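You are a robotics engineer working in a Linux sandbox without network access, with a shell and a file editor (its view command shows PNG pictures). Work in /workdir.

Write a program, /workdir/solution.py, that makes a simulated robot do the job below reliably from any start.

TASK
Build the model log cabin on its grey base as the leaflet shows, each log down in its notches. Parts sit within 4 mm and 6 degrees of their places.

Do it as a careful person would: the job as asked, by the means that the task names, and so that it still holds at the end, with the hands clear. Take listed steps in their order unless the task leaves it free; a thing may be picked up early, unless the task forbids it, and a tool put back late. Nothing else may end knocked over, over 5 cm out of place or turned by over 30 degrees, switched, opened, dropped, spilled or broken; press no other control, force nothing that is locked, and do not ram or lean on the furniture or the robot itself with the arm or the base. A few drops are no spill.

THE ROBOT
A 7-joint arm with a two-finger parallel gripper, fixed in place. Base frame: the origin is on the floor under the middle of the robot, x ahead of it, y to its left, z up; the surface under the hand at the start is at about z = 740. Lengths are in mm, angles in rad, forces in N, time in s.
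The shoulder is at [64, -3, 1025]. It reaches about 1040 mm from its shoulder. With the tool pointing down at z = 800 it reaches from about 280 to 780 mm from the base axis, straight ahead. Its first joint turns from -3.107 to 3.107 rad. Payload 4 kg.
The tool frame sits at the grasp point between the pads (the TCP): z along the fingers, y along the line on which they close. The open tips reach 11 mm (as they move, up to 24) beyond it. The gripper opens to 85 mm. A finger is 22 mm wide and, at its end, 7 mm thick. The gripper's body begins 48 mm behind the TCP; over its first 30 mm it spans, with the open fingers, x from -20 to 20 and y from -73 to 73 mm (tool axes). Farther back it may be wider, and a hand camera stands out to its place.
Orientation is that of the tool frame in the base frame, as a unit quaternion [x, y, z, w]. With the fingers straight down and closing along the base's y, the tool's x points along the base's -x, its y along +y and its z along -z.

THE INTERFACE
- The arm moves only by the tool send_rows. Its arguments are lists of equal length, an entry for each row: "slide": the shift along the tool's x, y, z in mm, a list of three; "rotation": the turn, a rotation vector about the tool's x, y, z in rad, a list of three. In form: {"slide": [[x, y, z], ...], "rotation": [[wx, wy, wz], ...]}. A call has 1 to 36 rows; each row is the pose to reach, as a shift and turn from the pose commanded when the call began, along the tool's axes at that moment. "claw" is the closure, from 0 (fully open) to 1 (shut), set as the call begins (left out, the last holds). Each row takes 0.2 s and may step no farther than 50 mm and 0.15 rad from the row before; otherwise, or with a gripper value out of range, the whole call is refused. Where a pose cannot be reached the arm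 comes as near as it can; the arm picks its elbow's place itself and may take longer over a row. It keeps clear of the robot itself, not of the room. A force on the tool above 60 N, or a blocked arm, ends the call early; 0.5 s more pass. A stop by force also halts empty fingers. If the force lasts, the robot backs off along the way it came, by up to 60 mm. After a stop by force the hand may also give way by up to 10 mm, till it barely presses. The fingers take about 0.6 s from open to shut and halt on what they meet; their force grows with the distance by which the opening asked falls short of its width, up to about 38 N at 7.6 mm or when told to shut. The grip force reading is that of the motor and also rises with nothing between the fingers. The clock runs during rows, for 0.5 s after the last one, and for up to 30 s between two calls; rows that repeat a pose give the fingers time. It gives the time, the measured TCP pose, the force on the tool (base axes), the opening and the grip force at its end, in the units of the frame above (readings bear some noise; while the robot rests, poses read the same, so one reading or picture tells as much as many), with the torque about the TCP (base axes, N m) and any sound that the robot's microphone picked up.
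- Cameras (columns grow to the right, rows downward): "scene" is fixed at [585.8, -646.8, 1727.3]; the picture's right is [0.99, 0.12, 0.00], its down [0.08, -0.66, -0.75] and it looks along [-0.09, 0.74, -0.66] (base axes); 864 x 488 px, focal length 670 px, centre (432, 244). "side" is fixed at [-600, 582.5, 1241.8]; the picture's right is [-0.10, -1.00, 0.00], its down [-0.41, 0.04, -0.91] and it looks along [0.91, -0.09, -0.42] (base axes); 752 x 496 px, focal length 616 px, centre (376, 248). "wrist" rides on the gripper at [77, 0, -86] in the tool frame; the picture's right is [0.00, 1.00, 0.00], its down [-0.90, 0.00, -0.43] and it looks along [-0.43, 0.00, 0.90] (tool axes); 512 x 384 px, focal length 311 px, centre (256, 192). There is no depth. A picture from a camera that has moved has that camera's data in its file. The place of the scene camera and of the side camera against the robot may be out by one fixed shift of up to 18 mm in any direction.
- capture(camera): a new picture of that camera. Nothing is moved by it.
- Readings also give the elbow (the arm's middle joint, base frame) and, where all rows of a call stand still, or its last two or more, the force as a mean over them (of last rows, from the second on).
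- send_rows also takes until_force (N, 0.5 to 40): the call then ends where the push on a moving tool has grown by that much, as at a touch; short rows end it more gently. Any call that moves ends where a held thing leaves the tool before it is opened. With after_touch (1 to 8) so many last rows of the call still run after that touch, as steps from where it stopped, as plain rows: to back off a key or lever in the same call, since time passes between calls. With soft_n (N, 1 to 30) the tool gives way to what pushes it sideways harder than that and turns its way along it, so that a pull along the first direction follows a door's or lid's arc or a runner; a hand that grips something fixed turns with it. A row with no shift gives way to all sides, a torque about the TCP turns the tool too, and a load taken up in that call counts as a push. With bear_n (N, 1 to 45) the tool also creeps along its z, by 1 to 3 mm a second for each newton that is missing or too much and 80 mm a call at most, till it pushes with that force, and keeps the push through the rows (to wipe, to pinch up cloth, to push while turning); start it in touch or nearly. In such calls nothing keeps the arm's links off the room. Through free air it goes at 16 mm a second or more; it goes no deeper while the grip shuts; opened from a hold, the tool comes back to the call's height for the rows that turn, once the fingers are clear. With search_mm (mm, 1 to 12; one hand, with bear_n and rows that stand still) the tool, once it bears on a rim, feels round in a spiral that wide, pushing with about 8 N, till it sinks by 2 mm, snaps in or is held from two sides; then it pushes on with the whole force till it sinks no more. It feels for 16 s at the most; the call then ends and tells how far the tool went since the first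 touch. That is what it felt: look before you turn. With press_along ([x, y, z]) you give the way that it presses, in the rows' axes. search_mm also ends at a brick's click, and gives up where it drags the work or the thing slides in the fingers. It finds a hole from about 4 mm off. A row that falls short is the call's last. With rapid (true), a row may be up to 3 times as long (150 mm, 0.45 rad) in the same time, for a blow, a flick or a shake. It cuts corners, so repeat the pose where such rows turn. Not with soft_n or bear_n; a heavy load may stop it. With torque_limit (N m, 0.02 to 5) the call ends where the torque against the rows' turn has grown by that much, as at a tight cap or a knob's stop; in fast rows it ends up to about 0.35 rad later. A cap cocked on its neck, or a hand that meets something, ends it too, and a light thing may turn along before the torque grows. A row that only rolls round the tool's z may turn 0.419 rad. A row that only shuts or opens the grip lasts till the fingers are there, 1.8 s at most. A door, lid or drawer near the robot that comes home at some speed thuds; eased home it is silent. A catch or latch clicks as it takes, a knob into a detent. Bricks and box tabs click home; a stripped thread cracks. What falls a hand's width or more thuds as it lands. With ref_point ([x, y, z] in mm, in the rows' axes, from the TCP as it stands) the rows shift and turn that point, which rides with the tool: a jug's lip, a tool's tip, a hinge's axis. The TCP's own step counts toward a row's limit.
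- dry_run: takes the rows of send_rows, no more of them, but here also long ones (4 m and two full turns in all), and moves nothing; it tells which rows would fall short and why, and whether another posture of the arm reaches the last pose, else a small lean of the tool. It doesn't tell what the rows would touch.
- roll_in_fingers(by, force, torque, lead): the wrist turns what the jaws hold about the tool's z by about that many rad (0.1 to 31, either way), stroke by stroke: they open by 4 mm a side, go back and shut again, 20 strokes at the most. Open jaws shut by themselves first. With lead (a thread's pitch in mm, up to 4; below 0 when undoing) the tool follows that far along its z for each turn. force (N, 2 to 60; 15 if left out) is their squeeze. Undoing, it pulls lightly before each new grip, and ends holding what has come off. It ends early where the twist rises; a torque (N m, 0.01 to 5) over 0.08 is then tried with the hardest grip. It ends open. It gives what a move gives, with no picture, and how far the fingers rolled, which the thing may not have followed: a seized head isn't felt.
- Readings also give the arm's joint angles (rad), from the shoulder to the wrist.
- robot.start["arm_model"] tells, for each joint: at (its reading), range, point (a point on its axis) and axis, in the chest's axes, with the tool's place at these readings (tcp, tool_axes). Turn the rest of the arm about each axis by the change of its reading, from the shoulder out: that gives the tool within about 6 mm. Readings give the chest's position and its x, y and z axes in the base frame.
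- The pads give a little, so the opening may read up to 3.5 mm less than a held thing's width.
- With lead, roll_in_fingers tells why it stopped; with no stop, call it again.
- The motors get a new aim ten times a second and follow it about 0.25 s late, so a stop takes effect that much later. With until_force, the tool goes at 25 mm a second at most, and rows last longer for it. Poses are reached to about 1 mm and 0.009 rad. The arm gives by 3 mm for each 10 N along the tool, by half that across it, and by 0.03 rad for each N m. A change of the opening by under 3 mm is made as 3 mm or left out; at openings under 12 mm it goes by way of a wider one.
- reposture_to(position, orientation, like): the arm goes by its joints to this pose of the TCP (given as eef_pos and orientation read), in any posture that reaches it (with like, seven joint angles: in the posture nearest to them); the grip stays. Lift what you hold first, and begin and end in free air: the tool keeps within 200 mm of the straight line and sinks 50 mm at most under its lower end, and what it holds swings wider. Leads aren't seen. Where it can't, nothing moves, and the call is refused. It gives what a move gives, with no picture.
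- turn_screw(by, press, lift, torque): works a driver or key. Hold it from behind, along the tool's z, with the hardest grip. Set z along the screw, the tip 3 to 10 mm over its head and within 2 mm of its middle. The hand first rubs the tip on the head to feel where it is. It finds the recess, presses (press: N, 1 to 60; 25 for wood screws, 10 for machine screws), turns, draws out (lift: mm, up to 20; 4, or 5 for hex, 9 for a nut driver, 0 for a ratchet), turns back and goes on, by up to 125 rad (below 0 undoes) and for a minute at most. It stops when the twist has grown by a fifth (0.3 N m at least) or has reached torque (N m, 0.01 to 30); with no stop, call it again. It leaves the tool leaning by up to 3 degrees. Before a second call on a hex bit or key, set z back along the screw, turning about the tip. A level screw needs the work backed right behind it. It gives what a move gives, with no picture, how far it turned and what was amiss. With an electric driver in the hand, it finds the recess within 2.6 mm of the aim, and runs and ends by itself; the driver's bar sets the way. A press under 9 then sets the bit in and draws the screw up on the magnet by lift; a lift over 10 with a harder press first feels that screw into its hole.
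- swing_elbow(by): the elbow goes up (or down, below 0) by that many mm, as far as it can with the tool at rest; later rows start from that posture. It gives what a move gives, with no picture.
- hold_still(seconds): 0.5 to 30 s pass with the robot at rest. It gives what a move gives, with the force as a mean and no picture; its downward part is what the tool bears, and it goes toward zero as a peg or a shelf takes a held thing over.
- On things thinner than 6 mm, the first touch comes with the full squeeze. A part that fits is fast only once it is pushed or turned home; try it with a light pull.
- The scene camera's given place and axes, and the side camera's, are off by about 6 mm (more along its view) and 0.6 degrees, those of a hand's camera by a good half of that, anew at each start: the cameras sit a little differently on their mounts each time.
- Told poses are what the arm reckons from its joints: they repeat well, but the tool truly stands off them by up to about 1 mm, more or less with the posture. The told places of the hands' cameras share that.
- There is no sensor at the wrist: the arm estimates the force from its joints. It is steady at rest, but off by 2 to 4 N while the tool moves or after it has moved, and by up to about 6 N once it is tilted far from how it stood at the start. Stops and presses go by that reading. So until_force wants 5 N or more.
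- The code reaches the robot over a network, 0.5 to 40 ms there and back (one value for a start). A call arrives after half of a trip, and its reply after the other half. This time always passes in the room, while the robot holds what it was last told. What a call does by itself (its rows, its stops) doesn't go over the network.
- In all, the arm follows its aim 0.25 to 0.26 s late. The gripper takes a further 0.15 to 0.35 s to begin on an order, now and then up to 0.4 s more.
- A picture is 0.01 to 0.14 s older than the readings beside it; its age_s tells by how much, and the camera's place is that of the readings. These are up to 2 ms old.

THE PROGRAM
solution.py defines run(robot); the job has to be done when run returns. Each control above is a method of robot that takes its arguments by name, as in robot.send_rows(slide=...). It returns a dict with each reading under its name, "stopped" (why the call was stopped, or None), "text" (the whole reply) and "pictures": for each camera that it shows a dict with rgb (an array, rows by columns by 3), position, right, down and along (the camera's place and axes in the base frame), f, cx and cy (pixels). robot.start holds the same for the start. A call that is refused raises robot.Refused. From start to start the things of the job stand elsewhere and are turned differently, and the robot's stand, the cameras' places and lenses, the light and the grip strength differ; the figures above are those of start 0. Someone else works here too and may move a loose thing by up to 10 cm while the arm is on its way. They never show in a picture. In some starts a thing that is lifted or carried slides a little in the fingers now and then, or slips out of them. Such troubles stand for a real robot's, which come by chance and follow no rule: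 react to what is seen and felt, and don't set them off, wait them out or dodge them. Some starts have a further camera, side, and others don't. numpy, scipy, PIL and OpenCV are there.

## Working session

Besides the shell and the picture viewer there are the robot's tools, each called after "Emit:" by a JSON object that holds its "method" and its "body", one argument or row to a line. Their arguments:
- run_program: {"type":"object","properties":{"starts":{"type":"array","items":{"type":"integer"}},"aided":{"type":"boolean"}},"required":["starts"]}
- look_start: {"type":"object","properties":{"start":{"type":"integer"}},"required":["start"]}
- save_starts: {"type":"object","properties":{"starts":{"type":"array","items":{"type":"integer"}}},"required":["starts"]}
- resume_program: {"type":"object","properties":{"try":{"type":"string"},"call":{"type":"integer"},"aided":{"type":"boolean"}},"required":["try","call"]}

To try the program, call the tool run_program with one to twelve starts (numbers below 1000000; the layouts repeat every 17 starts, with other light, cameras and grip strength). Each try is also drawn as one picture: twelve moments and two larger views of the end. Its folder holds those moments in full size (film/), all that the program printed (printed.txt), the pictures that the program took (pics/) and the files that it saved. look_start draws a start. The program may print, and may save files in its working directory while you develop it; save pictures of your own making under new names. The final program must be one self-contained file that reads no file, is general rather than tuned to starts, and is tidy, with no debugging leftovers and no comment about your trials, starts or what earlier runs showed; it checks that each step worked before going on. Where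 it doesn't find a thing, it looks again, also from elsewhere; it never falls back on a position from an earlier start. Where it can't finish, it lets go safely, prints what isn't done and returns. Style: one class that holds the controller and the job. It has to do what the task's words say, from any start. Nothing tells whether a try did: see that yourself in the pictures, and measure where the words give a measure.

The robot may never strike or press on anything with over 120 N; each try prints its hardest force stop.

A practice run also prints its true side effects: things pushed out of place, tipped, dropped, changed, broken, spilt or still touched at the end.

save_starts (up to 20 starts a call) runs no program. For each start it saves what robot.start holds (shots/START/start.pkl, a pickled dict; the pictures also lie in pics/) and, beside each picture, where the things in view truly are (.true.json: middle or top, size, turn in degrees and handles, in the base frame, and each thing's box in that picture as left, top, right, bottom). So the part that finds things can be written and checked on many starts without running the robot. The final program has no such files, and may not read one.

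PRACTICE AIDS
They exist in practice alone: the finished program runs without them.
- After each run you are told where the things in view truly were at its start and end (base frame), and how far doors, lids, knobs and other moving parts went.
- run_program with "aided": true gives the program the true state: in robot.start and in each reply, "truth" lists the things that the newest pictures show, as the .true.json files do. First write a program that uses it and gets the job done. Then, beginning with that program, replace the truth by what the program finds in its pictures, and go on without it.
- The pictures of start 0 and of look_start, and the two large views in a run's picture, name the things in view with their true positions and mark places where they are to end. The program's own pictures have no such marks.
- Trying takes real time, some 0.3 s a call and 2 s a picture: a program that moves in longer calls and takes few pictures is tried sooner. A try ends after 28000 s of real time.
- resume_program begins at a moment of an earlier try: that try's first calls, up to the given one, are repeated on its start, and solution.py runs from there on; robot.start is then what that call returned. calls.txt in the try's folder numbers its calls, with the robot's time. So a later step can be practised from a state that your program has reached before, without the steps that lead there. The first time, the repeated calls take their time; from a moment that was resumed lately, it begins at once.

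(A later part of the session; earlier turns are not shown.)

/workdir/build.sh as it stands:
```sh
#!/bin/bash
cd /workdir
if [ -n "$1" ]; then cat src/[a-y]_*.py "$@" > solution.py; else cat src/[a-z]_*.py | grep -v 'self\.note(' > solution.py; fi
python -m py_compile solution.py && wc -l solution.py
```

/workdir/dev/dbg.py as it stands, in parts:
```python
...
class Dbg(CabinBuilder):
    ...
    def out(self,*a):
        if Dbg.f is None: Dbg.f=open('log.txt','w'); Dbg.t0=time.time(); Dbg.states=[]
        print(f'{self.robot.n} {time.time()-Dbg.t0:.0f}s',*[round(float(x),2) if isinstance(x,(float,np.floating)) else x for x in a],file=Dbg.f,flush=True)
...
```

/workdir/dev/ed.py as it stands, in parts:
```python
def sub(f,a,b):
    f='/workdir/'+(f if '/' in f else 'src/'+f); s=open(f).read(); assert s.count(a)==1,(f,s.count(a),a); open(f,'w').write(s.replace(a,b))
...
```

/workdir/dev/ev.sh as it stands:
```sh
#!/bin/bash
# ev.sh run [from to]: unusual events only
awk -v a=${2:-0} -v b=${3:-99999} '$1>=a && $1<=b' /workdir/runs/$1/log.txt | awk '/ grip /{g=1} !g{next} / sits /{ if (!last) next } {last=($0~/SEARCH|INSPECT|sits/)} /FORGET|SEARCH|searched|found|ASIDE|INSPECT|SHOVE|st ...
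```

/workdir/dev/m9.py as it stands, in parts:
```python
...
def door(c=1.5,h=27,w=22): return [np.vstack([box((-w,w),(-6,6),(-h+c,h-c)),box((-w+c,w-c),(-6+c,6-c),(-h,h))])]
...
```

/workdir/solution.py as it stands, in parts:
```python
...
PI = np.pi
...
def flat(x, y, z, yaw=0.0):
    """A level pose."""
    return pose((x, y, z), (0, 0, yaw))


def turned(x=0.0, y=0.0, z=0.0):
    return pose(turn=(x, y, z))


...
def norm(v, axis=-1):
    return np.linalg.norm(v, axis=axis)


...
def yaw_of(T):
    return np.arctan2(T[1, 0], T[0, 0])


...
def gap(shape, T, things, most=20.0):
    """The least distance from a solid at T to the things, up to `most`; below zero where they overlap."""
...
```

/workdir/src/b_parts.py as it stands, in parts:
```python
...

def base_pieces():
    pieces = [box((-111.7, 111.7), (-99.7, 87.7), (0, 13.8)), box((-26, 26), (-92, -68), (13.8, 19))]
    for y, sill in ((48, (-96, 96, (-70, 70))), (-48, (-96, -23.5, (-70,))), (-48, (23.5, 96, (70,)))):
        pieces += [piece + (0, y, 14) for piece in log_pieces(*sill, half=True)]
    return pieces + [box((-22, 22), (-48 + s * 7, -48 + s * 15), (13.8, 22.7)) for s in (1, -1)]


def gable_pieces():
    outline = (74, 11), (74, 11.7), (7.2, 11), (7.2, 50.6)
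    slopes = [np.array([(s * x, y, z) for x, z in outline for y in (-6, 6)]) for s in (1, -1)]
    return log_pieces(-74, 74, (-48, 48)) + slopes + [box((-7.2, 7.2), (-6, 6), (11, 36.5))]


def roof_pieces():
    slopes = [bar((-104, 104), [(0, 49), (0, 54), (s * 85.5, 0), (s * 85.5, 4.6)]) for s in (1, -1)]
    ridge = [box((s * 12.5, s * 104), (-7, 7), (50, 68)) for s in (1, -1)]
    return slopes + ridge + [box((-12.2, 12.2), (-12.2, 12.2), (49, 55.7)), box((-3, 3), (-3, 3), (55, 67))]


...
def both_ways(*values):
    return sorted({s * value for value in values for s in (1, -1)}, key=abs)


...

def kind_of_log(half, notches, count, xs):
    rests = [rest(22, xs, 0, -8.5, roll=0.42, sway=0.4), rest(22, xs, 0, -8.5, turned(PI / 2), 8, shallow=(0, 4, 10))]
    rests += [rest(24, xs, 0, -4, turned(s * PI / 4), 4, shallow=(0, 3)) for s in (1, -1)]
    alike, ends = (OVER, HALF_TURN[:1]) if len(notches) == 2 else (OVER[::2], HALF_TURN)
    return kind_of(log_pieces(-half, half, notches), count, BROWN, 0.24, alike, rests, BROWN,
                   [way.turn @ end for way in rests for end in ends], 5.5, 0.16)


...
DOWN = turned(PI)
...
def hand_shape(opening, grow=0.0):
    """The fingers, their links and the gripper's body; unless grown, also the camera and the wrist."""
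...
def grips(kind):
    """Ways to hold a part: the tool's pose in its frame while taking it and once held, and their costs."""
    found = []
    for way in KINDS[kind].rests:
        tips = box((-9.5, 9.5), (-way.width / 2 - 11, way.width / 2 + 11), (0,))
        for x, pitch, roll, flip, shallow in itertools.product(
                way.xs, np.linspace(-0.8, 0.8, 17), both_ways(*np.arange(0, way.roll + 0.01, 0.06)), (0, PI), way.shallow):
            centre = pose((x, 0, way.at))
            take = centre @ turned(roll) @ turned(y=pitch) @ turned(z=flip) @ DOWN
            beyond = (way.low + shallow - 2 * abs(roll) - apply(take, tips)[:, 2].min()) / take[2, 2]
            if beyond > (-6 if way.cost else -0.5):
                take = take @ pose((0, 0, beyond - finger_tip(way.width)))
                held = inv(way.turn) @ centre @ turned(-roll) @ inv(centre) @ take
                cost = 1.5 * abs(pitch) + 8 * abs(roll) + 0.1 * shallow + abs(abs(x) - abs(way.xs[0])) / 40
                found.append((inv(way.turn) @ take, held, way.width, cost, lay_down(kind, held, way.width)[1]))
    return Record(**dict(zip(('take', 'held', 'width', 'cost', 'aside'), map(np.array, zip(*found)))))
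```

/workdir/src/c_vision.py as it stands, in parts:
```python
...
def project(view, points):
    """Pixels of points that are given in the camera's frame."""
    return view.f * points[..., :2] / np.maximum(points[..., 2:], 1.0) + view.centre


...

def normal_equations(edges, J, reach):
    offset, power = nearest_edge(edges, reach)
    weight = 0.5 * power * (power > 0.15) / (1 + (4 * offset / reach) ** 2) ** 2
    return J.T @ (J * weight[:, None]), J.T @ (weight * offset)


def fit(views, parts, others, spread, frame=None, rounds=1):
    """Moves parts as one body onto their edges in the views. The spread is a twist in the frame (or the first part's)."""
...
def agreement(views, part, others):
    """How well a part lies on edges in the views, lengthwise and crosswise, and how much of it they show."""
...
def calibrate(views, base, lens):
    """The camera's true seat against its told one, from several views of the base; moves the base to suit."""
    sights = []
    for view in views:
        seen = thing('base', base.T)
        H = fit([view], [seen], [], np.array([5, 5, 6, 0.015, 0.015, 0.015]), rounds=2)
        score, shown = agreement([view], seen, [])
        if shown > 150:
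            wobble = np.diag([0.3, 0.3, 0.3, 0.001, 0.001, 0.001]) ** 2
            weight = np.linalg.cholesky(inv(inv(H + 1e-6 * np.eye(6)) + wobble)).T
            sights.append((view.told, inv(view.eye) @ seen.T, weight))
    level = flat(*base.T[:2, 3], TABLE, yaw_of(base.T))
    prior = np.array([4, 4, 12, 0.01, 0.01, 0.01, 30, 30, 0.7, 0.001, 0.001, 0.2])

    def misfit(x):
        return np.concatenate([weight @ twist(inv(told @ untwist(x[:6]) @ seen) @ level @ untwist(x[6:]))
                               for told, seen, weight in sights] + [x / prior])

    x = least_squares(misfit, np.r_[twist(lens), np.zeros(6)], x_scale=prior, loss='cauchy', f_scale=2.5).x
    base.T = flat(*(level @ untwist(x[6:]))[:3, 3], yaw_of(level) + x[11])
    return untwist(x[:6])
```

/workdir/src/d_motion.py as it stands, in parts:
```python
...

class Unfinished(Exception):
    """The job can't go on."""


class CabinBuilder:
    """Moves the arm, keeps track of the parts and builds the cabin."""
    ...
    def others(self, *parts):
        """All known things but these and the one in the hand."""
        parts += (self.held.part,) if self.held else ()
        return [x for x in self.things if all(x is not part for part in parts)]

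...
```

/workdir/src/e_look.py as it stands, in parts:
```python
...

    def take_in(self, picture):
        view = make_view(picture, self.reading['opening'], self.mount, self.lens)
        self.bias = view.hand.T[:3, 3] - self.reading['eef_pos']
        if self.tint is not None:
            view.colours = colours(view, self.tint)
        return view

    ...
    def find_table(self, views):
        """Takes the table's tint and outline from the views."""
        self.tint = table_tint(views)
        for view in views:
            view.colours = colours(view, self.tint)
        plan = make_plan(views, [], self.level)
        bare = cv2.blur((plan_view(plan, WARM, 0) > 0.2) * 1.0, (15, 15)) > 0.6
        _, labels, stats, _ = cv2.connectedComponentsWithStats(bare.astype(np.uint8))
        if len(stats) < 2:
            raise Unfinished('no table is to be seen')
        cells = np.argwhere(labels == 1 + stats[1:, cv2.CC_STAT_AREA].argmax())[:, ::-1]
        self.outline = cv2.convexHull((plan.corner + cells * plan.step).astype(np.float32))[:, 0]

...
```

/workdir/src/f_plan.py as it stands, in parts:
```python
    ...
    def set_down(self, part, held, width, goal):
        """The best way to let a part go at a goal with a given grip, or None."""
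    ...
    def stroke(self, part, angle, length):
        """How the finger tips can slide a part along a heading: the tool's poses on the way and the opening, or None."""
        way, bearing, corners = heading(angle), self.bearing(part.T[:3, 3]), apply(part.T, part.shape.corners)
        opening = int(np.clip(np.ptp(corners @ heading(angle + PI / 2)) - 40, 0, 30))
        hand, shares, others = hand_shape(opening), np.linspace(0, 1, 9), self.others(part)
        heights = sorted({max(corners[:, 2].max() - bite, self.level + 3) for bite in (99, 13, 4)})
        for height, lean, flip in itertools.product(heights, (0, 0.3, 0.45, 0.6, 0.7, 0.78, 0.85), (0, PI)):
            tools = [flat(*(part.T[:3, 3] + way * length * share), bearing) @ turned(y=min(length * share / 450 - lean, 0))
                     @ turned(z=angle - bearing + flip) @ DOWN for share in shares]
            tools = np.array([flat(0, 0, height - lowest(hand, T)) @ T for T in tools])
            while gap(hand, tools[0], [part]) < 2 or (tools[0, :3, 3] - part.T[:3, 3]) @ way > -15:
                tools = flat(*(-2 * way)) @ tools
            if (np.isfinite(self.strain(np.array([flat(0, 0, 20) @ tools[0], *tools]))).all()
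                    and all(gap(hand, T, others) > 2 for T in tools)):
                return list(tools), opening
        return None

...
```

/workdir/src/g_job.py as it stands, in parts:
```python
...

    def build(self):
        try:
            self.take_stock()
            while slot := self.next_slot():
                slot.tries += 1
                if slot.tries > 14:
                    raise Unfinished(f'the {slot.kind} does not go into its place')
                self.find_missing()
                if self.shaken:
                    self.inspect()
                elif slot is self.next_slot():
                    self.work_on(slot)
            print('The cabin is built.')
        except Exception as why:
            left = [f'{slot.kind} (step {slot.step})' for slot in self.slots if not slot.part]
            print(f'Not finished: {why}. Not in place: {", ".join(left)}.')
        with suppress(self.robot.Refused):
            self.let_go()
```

```bash
cd /workdir/dev; for s in 10 2 3 6 7 12; do echo "== $s"; W=80 ./ev.sh 026_start$s | grep -E 'DROP|found|SHOVE|stop|PERCH| end ' | head -24; done
```

```text
== 10
236 stop 3: the held thing left the too err [0.12 -0.08 -0.69 0.03 0.19 0.2 ] F 
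245 found long log 0.45 [547.42 217.85 750.44] [-0. 0.01 1. ]
254 DROP long log [384.2 452.32 835.58]
316 DROP long log [407.72 198.11 790.26]
327 found long log 0.6 [392.43 187.8 750.74] [-0. 0. 1.]
370 DROP gable [421.84 373.99 860.97]
381 found gable 0.5 [483.26 350.81 752.01] [-0. 0.93 0.36]
381 found chimney 0.52 [518.87 297.89 750.4 ] [-1. -0.01 0. ]
389 grip gable PERCH 3.94 0.36 22
471 DROP beam [273.55 323.52 891.55]
482 found beam 0.29 [229.45 341.22 746.51] [-0. 0.04 1. ]
546 stop 5: the force on the tool chang err [11.2 0.63 -8.66 0.2 -0.12 0.01] F [
551 stop 5: the force on the tool chang err [9.93 0.55 -8.58 -0.16 0.07 -0.31] F
561 end [-1.73 -3.05 5.18 1.56 3.3 0.18] 739.5 977.6 []
== 2
89 DROP cross log [453.84 366.36 835.74]
100 found cross log 0.53 [475.55 372.7 795.98] [-0.34 0.15 0.93]
216 DROP cross log [421.5 406.85 817.35]
278 DROP short log [563.23 292.78 836.48]
289 found short log 0.55 [604.41 276.03 751.33] [-0.01 0.72 0.7 ]
358 DROP cross log [173.3 479.92 799.03]
369 found cross log 0.57 [145.41 528.85 751.05] [0.01 0.03 1. ]
532 end [0.62 -1.72 3.28 -5.04 6.6 -2.01] 739.78 929.8 []
== 3
54 DROP door [677.82 -34.3 812.72]
65 found door 0.63 [752.46 22.93 760.75] [0.03 1. 0. ]
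186 DROP short log [605.29 -339.41 796.66]
198 found short log 0.54 [604.85 -334.58 751.72] [0.01 1. 0.02]
282 found short log 0.67 [477.46 -496.33 750.68] [-0.01 0.01 1. ]
300 SHOVE
313 found short log 0.52 [613.05 -385.27 751.4 ] [0.01 -1. 0. ]
337 DROP short log [665.71 -333.47 794. ]
349 found short log 0.67 [682.77 -304.94 752.14] [0. 0.71 0.7 ]
413 stop 1: the held thing left the too err [0.13 0.03 69.43 -0.07 -0.15 -0.01] 
421 found cross log 0.64 [457.18 499.63 751.29] [0.01 -0.01 1. ]
430 DROP cross log [754.48 129.25 835.73]
441 found cross log 0.66 [825.56 165.1 751.34] [-0. -0.01 1. ]
583 stop 6: the force on the tool chang err [0.28 0.7 -10.13 -0.11 0.58 0.03] F 
588 stop 6: the force on the tool chang err [0.63 -0.3 -9.85 0.18 0.26 0.01] F [
598 end [-4.56 -0.56 2.64 0.95 -0.27 -3.54] 739.59 1068.1 []
== 6
188 DROP short log [585.77 460.6 835.94]
199 found short log 0.51 [558.85 475.02 804.02] [-0.04 -0.73 0.68]
408 DROP roof [444.23 597.41 873.17]
532 found roof 0.4 [433.14 601.42 805.37] [-0.62 0. 0.78]
565 found beam 0.45 [469.67 498.27 884.77] [-0.2 0.06 0.98]
637 DROP chimney [477.86 489.22 950.11]
657 end [1.31 -2.62 -0.65 -4.07 -4.23 3.48] 739.37 1153.5 []
== 7
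50 DROP door [513.99 357.02 810.04]
61 found door 0.55 [554.96 401.13 767.88] [-0.01 0.94 -0.35]
101 stop 7: the held thing left the too err [88.52 321.23 -97.98 -25.11 15.05 -1
111 found door 0.56 [204.68 544.27 749.1 ] [-0.06 0.99 0.12]
121 DROP door [536.09 396.63 819.87]
136 found door 0.62 [571.06 403.83 765.38] [0.03 0.99 0.15]
230 DROP short log [499.62 436.36 834.79]
279 found long log 0.48 [807.55 143.82 749.57] [0.01 0. 1. ]
374 stop 8: the held thing left the too err [213.56 146.98 10.81 -0.38 0.1 -0.99
383 found long log 0.5 [662.35 191.11 750.59] [0.01 -1. 0.02]
452 DROP long log [598.8 305.5 859.02]
463 found long log 0.58 [585.6 264.98 750.17] [-0. 1. -0.01]
522 stop 3: the held thing left the too err [0.26 0.11 -0.15 -0.01 0.18 0.31] F 
532 found long log 0.51 [692.73 217.47 750.05] [0.01 1. -0.02]
660 end [-0.58 -2.03 -6.49 -3.8 -0.09 3.72] 738.65 1302.7 []
== 12
51 DROP door [447.06 352.88 803.96]
62 found door 0.29 [488.65 410.79 770.4 ] [-0.06 1. 0.01]
157 stop 21: the held thing left the to err [-27.55 47.77 -42.34 -8.42 -6.3 30.8
166 found short log 0.51 [538.27 463.93 770.82] [0.22 0.01 0.98]
243 found long log 0.43 [765.32 167.78 750.37] [0.01 0. 1. ]
354 DROP cross log [385.86 555.39 797.92]
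365 found cross log 0.57 [399.78 546.86 750.93] [0. -0. 1.]
512 stop 12: the held thing left the to err [209.06 43.92 -43.29 -2.45 12.66 103
522 found roof 0.64 [419.29 644.01 747.45] [0. -0.08 1. ]
587 end [0.63 1.55 7.38 0.04 4.09 -6.28] 738.64 1067.3 []
```

```bash
cd /workdir/dev; cat > endpic.py <<'E'
import sys,glob,cv2,numpy as np,os,json
# the program's last wrist picture and the last film frame of each run
ims=[]
for r in sys.argv[1:]:
    d=f'/workdir/runs/{r}'
    f=cv2.imread(d+'/film.png'); a=f[600:]
    a=cv2.resize(a,None,fx=.62,fy=.62,interpolation=cv2.INTER_AREA); cv2.putText(a,r,(5,240),0,.6,(0,255,255),2); ims.append(a)
while len(ims)%2: ims.append(ims[0]*0)
cv2.imwrite('/workdir/tmp/o.png',np.vstack([np.hstack(ims[i:i+2]) for i in range(0,len(ims),2)]))
E
ls ../runs/026_start6 ../runs/026_start6/film; python -c "
import cv2,glob
print([cv2.imread(f).shape for f in sorted(glob.glob('/workdir/runs/026_start6/film/*'))[-2:]])"
```

```text
../runs/026_start6:
calls.txt
film
film.png
log.txt
pics
printed.txt
solution.py
trace.pkl

../runs/026_start6/film:
00_0s.png
01_19s.png
02_92s.png
03_121s.png
04_182s.png
05_240s.png
06_364s.png
07_451s.png
08_634s.png
09_792s.png
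10_1052s.png
11_1154s.png
[(400, 640, 3), (400, 640, 3)]
```

View /workdir/runs/026_start6/film.png

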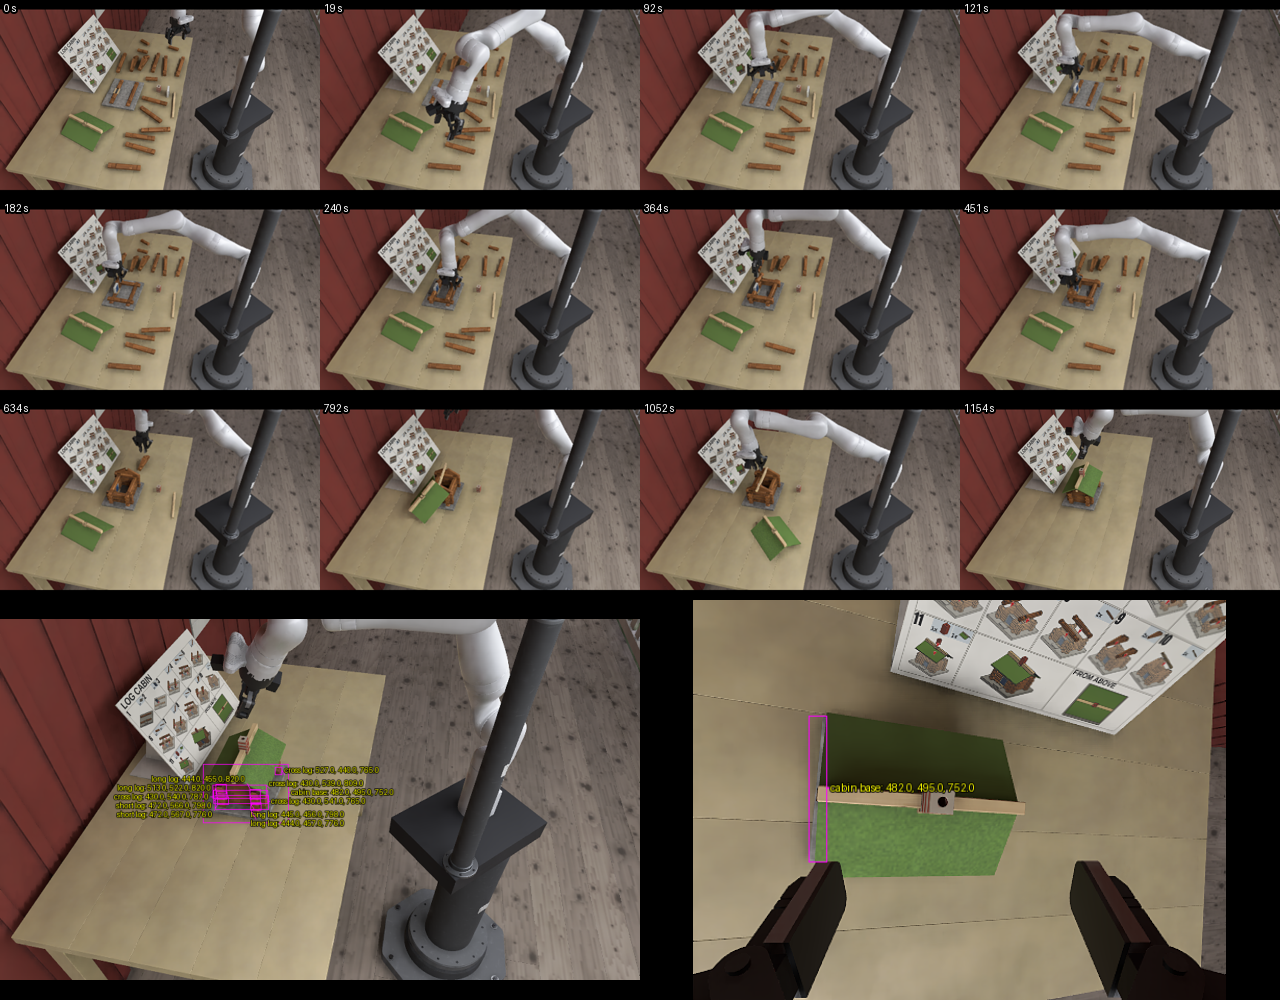

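```bash
cd /workdir/dev; cat > endpic.py <<'E'
import sys,cv2,numpy as np
ims=[]
for r in sys.argv[1:]:
    f=cv2.imread(f'/workdir/runs/{r}/film.png'); a=f[600:,693:1226].copy()
    cv2.putText(a,r,(5,390),0,.7,(0,255,255),2); ims.append(cv2.resize(a,None,fx=.8,fy=.8,interpolation=cv2.INTER_AREA))
while len(ims)%3: ims.append(ims[0]*0)
cv2.imwrite('/workdir/tmp/o.png',np.vstack([np.hstack(ims[i:i+3]) for i in range(0,len(ims),3)]))
E
python endpic.py 026_start{10,2,3,6,7,12}; for s in 10 2 3 6 7 12; do echo "== $s"; for k in beam roof chimney; do grep "sits $k" ../runs/026_start$s/log.txt | tail -1 | cut -c1-100; done; done; awk '$1>=540' ../runs/026_start10/log.txt | cut -c1-150; awk '$1>=578' ../runs/026_start3/log.txt | cut -c1-150
```

```text
== 10
515 820s sits beam 0.58 [ 0.48 -0.41 -1.07  1.86  0.07 -0.06] 1.39
532 840s sits roof 0.62 [ 0.29 -1.02  0.6  -0.07 -0.17  0.15] 1.01
560 871s sits chimney 0.75 [ 0.85 -0.08 -0.3  -0.97  0.96 -0.18] 0.67
== 2
497 722s sits beam 0.37 [-0.    0.05  0.29  3.38 -0.   -0.03] 0.66
514 745s sits roof 0.65 [ 0.31 -0.4   0.32  0.11 -0.22  0.12] 0.9
531 765s sits chimney 0.67 [-0.28 -0.22 -0.13  1.41 -0.56  0.15] 0.51
== 3
553 864s sits beam 0.53 [-0.03  0.21  0.08 -0.04 -0.02 -0.19] 0.12
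570 883s sits roof 0.66 [ 0.34 -0.27  1.12 -0.22 -0.17  0.08] 1.75
597 909s sits chimney 0.77 [-0.24  0.21 -0.03 -0.11  0.61  0.04] 0.17
== 6
611 970s sits beam 0.22 [ 0.01  0.61 -0.48  0.31  0.07  0.18] 0.63
628 988s sits roof 0.6 [ 0.53 -0.15  0.26  0.04  0.01  0.28] 0.35
648 1005s sits chimney 0.59 [ 0.14 -0.53 -0.28 -0.23  0.21 -0.58] 0.36
== 7
624 1043s sits beam 0.43 [-0.05  0.21  0.02  0.47  0.03  0.13] 0.11
642 1060s sits roof 0.71 [ 0.09 -0.63 -0.88 -0.18  0.09  0.11] 1.3
659 1079s sits chimney 0.66 [-0.28 -0.06 -0.03  0.5   0.03 -0.4 ] 0.14
== 12
552 881s sits beam 0.57 [-0.61  0.21 -0.1  -4.47 -0.    0.04] 0.59
569 896s sits roof 0.61 [-0.35 -0.1  -0.13 -0.05 -0.   -0.22] 0.21
586 910s sits chimney 0.67 [ 0.73 -0.28 -0.26  0.27  0.61 -0.4 ] 0.43
540 846s  held 0.54 [-0.83  0.01 -0.42  0.03 -0.55 -0.03]
543 854s  held 0.76 [-0.19 -0.06  0.89  0.04  1.61 -0.1 ]
543 854s  cabin [-0.  0.  0.  0.  0.  0.] 0.6 150
545 855s  held 0.76 [-1.92 -0.08  0.08  0.   -3.58 -0.06]
545 856s  cabin [ 0.16 -0.06 -0.22  0.02  0.01  0.02] 0.63 153
546 858s    send stopped in row 5: the force on the tool chang err [11.2   0.63 -8.66  0.2  -0.12  0.01] F [-1.8, 0.2, 0.9] open 22.0
547 858s  held 0.76 [-0.21 -0.09  0.9   0.01  1.56 -0.07]
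547 858s  down 0.0 0.0 14.4 13.67 14.73
550 860s  held 0.77 [-0.2  -0.09  0.8   0.01  1.69 -0.09]
550 860s  cabin [ 0.24  0.71 -0.04  0.01  0.    0.02] 0.66 158
551 863s    send stopped in row 5: the force on the tool chang err [ 9.93  0.55 -8.58 -0.16  0.07 -0.31] F [-0.5, 1.1, 0.4] open 22.0
552 863s  held 0.75 [-0.21 -0.07  0.77 -0.02  1.65 -0.02]
552 863s  down 1.1 0.0 13.4 13.45 13.54
555 865s  held 0.71 [-1.27 -0.05 -0.43  0.02 -0.48 -0.07]
555 865s  cabin [-0.15  0.24 -0.03  0.04  0.   -0.02] 0.67 154
556 868s    send None err [ 1.93  0.92 -2.04  0.01 -0.26  0.09] F [-1.2, 0.0, 3.7] open 22.0
557 868s  held 0.71 [-1.56  0.02 -0.58 -0.03 -1.35  0.05]
557 868s  down -1.1 0.0 2.75 2.83 3.07
558 869s    send None err [ 1.71  0.81 -2.25  0.24 -0.24  0.2 ] F [-2.1, 0.7, -0.8] open 31.7
560 871s  cabin [ 0.08  0.19 -0.03  0.04 -0.   -0.02] 0.6 299
560 871s sits chimney 0.75 [ 0.85 -0.08 -0.3  -0.97  0.96 -0.18] 0.67
561 871s end [-1.73 -3.05  5.18  1.56  3.3   0.18] 739.5 977.6 []
578 888s  held 0.88 [-0.08 -0.12  0.93 -0.66 -0.21  0.  ]
580 892s  held 0.87 [-0.02  0.01  0.01 -0.03 -0.01 -0.  ]
580 893s  cabin [ 0.26 -0.07  0.49  0.01  0.01  0.03] 0.69 194
582 894s  held 0.84 [-0.03  0.02  0.02  0.   -0.01 -0.  ]
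582 895s  cabin [ 0.14 -0.12  0.4   0.03 -0.01  0.02] 0.7 179
583 897s    send stopped in row 6: the force on the tool chang err [  0.28   0.7  -10.13  -0.11   0.58   0.03] F [-2.1, -0.2, 0.5] open 22.0
584 898s  held 0.82 [-0.16  0.04  0.03  0.01 -0.02 -0.  ]
584 898s  down 0.0 0.0 9.82 9.83 9.96
587 899s  held 0.85 [-0.09  0.06  0.03  0.03 -0.02  0.  ]
587 900s  cabin [ 0.23  0.14  0.6  -0.01  0.01 -0.02] 0.71 183
588 902s    send stopped in row 6: the force on the tool chang err [ 0.63 -0.3  -9.85  0.18  0.26  0.01] F [-1.5, 0.4, 1.1] open 22.0
589 902s  held 0.83 [-0.18  0.06  0.03  0.04 -0.02 -0.  ]
589 902s  down 1.1 0.0 9.83 9.83 9.89
592 904s  held 0.86 [ 0.1   0.06  0.23  0.22 -0.39  0.02]
592 904s  cabin [ 0.14 -0.04  0.52  0.02  0.    0.  ] 0.7 179
594 906s  held 0.78 [-0.22  0.05  0.03  0.03 -0.02 -0.  ]
594 906s  down -1.1 0.0 -0.07 -0.27 -0.13
597 909s  cabin [ 0.05  0.05  0.5  -0.01 -0.01 -0.  ] 0.74 216
597 909s sits chimney 0.77 [-0.24  0.21 -0.03 -0.11  0.61  0.04] 0.17
598 909s end [-4.56 -0.56  2.64  0.95 -0.27 -3.54] 739.59 1068.1 []
```

View /workdir/tmp/o.png

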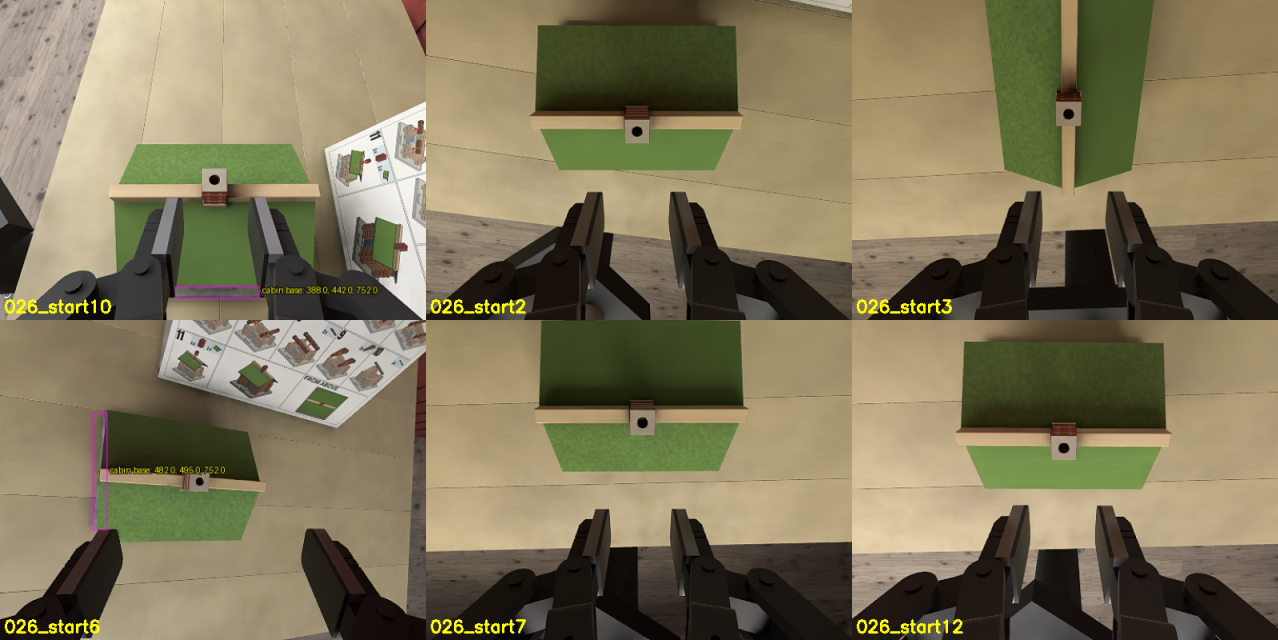

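```bash
cd /workdir; ./build.sh; awk 'length>120 && !/self\.note\(/ {print FILENAME":"FNR": "$0}' src/*.py; python - <<'E'
import ast,re,collections
s=open('/workdir/solution.py').read(); t=ast.parse(s)
words=collections.Counter(re.findall(r'[A-Za-z_]\w*',s))
for n in ast.walk(t):
    if isinstance(n,(ast.FunctionDef,ast.ClassDef)):
        if words[n.name]<2: print('unused def',n.name)
        if isinstance(n,ast.FunctionDef):
            st={x.id for x in ast.walk(n) if isinstance(x,ast.Name) and isinstance(x.ctx,ast.Store)}|{a.arg for a in n.args.args}
            ld={x.id for x in ast.walk(n) if isinstance(x,ast.Name) and isinstance(x.ctx,ast.Load)}
            u=st-ld-{'_','self'}
            if u: print(n.name,u)
            if not ast.get_docstring(n) and len(n.body)>2: print('nodoc',n.name)
for n in t.body:
    if isinstance(n,ast.Assign):
        for x in ast.walk(n.targets[0]):
            if isinstance(x,ast.Name) and words[x.id]<2: print('unused const',x.id)
for a in {x.attr for x in ast.walk(t) if isinstance(x,ast.Attribute) and isinstance(x.ctx,ast.Store)}-{x.attr for x in ast.walk(t) if isinstance(x,ast.Attribute) and isinstance(x.ctx,ast.Load)}: print('attr',a)
E
```

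```text
1730 solution.py
src/b_parts.py:105:                         rest(22, both_ways(8), 0, -8.5, turned(y=PI / 2), 8)], lead=12.5, slack=0, sure=0.4, vague=0.52),
src/b_parts.py:221:                 way.xs, np.linspace(-0.8, 0.8, 17), both_ways(*np.arange(0, way.roll + 0.01, 0.06)), (0, PI), way.shallow):
src/c_vision.py:216:     sides = ((project(view, seen[:, None] + shape.sides[index] @ A[:3, :3].T) - pixel[:, None]) * normal[:, None]).sum(2)
src/c_vision.py:321:     """Moves parts as one body onto their edges in the views. The spread is a twist in the frame (or the first part's)."""
src/d_motion.py:79:         """How the arm takes tool poses with its elbow up: the wrist's distance, bend and roll, and the elbow's place."""
src/d_motion.py:90:                       ahead=(elbow * out)[..., :2].sum(-1) / norm(out[..., :2]), height=elbow[..., 2] + self.shoulder[2])
src/e_look.py:286:         """Measures where the cabin stands, and where the parts of one step sit on it. False if it is seen to be gone."""
src/f_plan.py:60:                     down = Record(cost=table.aside[i]) if goal is None else self.set_down(part, table.held[i], width, goal)
src/f_plan.py:97:         """How the finger tips can slide a part along a heading: the tool's poses on the way and the opening, or None."""
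src/f_plan.py:103:             tools = [flat(*(part.T[:3, 3] + way * length * share), bearing) @ turned(y=min(length * share / 450 - lean, 0))
src/f_plan.py:118:         for length, angle in itertools.product((60, 90, 120, 170), angles + [yaw_of(start) + k * PI / 2 for k in range(4)]):
src/g_job.py:150:         """Where a gable that lies flat can be stood up by a level hand: on the ends of the top logs, by a free place."""
nodoc base_pieces
nodoc gable_pieces
nodoc roof_pieces
nodoc kind_of_log
nodoc normal_equations
calibrate {'score'}
unused def run
nodoc covered
unused def __init__
nodoc __init__
nodoc take_in
```

```bash
cd /workdir/dev; python - <<'E'
from ed import *
sub('b_parts.py',"turned(y=PI / 2), 8)], lead=12.5, slack=0, sure=0.4, vague=0.52),","turned(y=PI / 2), 8)],\n                       lead=12.5, slack=0, sure=0.4, vague=0.52),")
sub('b_parts.py','''        for x, pitch, roll, flip, shallow in itertools.product(
                way.xs, np.linspace(-0.8, 0.8, 17), both_ways(*np.arange(0, way.roll + 0.01, 0.06)), (0, PI), way.shallow):''','''        pitches, rolls = np.linspace(-0.8, 0.8, 17), both_ways(*np.arange(0, way.roll + 0.01, 0.06))
        for x, pitch, roll, flip, shallow in itertools.product(way.xs, pitches, rolls, (0, PI), way.shallow):''')
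sub('c_vision.py','''    sides = ((project(view, seen[:, None] + shape.sides[index] @ A[:3, :3].T) - pixel[:, None]) * normal[:, None]).sum(2)
''','''    sides = project(view, seen[:, None] + shape.sides[index] @ A[:3, :3].T) - pixel[:, None]
    sides = (sides * normal[:, None]).sum(2)
''')
sub('c_vision.py','''"""Moves parts as one body onto their edges in the views. The spread is a twist in the frame (or the first part's)."""''','''"""Moves parts as one body onto their edges, by about the spread: a twist in the frame, or the first part's.

    So many rounds of search come before the fine fit. Returns how firmly the edges fix each way of moving.
    """''')
sub('d_motion.py','''"""How the arm takes tool poses with its elbow up: the wrist's distance, bend and roll, and the elbow's place."""''','''"""How the arm takes tool poses with its elbow up: the wrist's distance and angles, and the elbow's place."""''')
sub('d_motion.py','''                      ahead=(elbow * out)[..., :2].sum(-1) / norm(out[..., :2]), height=''','''                      ahead=(elbow * out)[..., :2].sum(-1) / norm(out[..., :2]),
                      height=''')
sub('e_look.py','''"""Measures where the cabin stands, and where the parts of one step sit on it. False if it is seen to be gone."""''','''"""Measures where the cabin stands and where the parts of one step sit on it. False if it is seen gone."""''')
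sub('f_plan.py','''                    down = Record(cost=table.aside[i]) if goal is None else self.set_down(part, table.held[i], width, goal)
''','''                    down = (Record(cost=table.aside[i]) if goal is None
                            else self.set_down(part, table.held[i], width, goal))
''')
sub('f_plan.py','''"""How the finger tips can slide a part along a heading: the tool's poses on the way and the opening, or None."""''','''"""How the finger tips can slide a part along a heading: the tool's poses and the opening, or None."""''')
sub('f_plan.py','''            tools = [flat(*(part.T[:3, 3] + way * length * share), bearing) @ turned(y=min(length * share / 450 - lean, 0))
                     @ turned(z=angle - bearing + flip) @ DOWN for share in shares]''','''            tools = [flat(*(part.T[:3, 3] + way * stretch), bearing) @ turned(y=min(stretch / 450 - lean, 0))
                     @ turned(z=angle - bearing + flip) @ DOWN for stretch in np.linspace(0, length, 9)]''')
sub('f_plan.py',"hand, shares, others = hand_shape(opening), np.linspace(0, 1, 9), self.others(part)","hand, others = hand_shape(opening), self.others(part)")
sub('f_plan.py','''        for length, angle in itertools.product((60, 90, 120, 170), angles + [yaw_of(start) + k * PI / 2 for k in range(4)]):''','''        angles += [yaw_of(start) + k * PI / 2 for k in range(4)]
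        for length, angle in itertools.product((60, 90, 120, 170), angles):''')
sub('g_job.py','''"""Where a gable that lies flat can be stood up by a level hand: on the ends of the top logs, by a free place."""''','''"""Where a level hand can stand a fallen gable up: on the ends of the top logs, beside a free place."""''')
sub('c_vision.py','''        score, shown = agreement([view], seen, [])
        if shown > 150:''','''        if agreement([view], seen, [])[1] > 150:''')
sub('d_motion.py','''class Unfinished(Exception):
    """The job can't go on."""


''','')
import re,glob
for f in glob.glob('/workdir/src/*.py'):
    s=open(f).read(); open(f,'w').write(s.replace('Unfinished(','RuntimeError('))
sub('b_parts.py','def base_pieces():\n','def base_pieces():\n    """The plate with its doorstep, three sills and the two rails that take the door."""\n')
sub('b_parts.py','def gable_pieces():\n','def gable_pieces():\n    """A cross log under a triangle with a slot for the beam."""\n')
sub('b_parts.py','def roof_pieces():\n','def roof_pieces():\n    """Two slopes and a ridge, with the chimney\'s seat and peg in its gap."""\n')
sub('b_parts.py','def kind_of_log(half, notches, count, xs):\n','def kind_of_log(half, notches, count, xs):\n    """A kind of log, which may lie on any of its eight sides."""\n')
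sub('c_vision.py','def normal_equations(edges, J, reach):\n','def normal_equations(edges, J, reach):\n    """The robust least-squares terms that draw points to the edges nearest to them."""\n')
sub('e_look.py','    def take_in(self, picture):\n','    def take_in(self, picture):\n        """The view for a wrist picture, whose finely told place also refines the tool\'s."""\n')
sub('g_job.py','    def build(self):\n','    def build(self):\n        """Does the whole job, or as much as can be done, and ends with the hand clear."""\n')
E
cd ..; ./build.sh; awk 'length>120 {print FILENAME":"FNR": "$0}' solution.py; grep -n "^class\|^def run" solution.py; cp solution.py tmp/final_a.py; ./build.sh dev/dbg.py
```

```text
1740 solution.py
840:class CabinBuilder:
1739:def run(robot):
1806 solution.py
```

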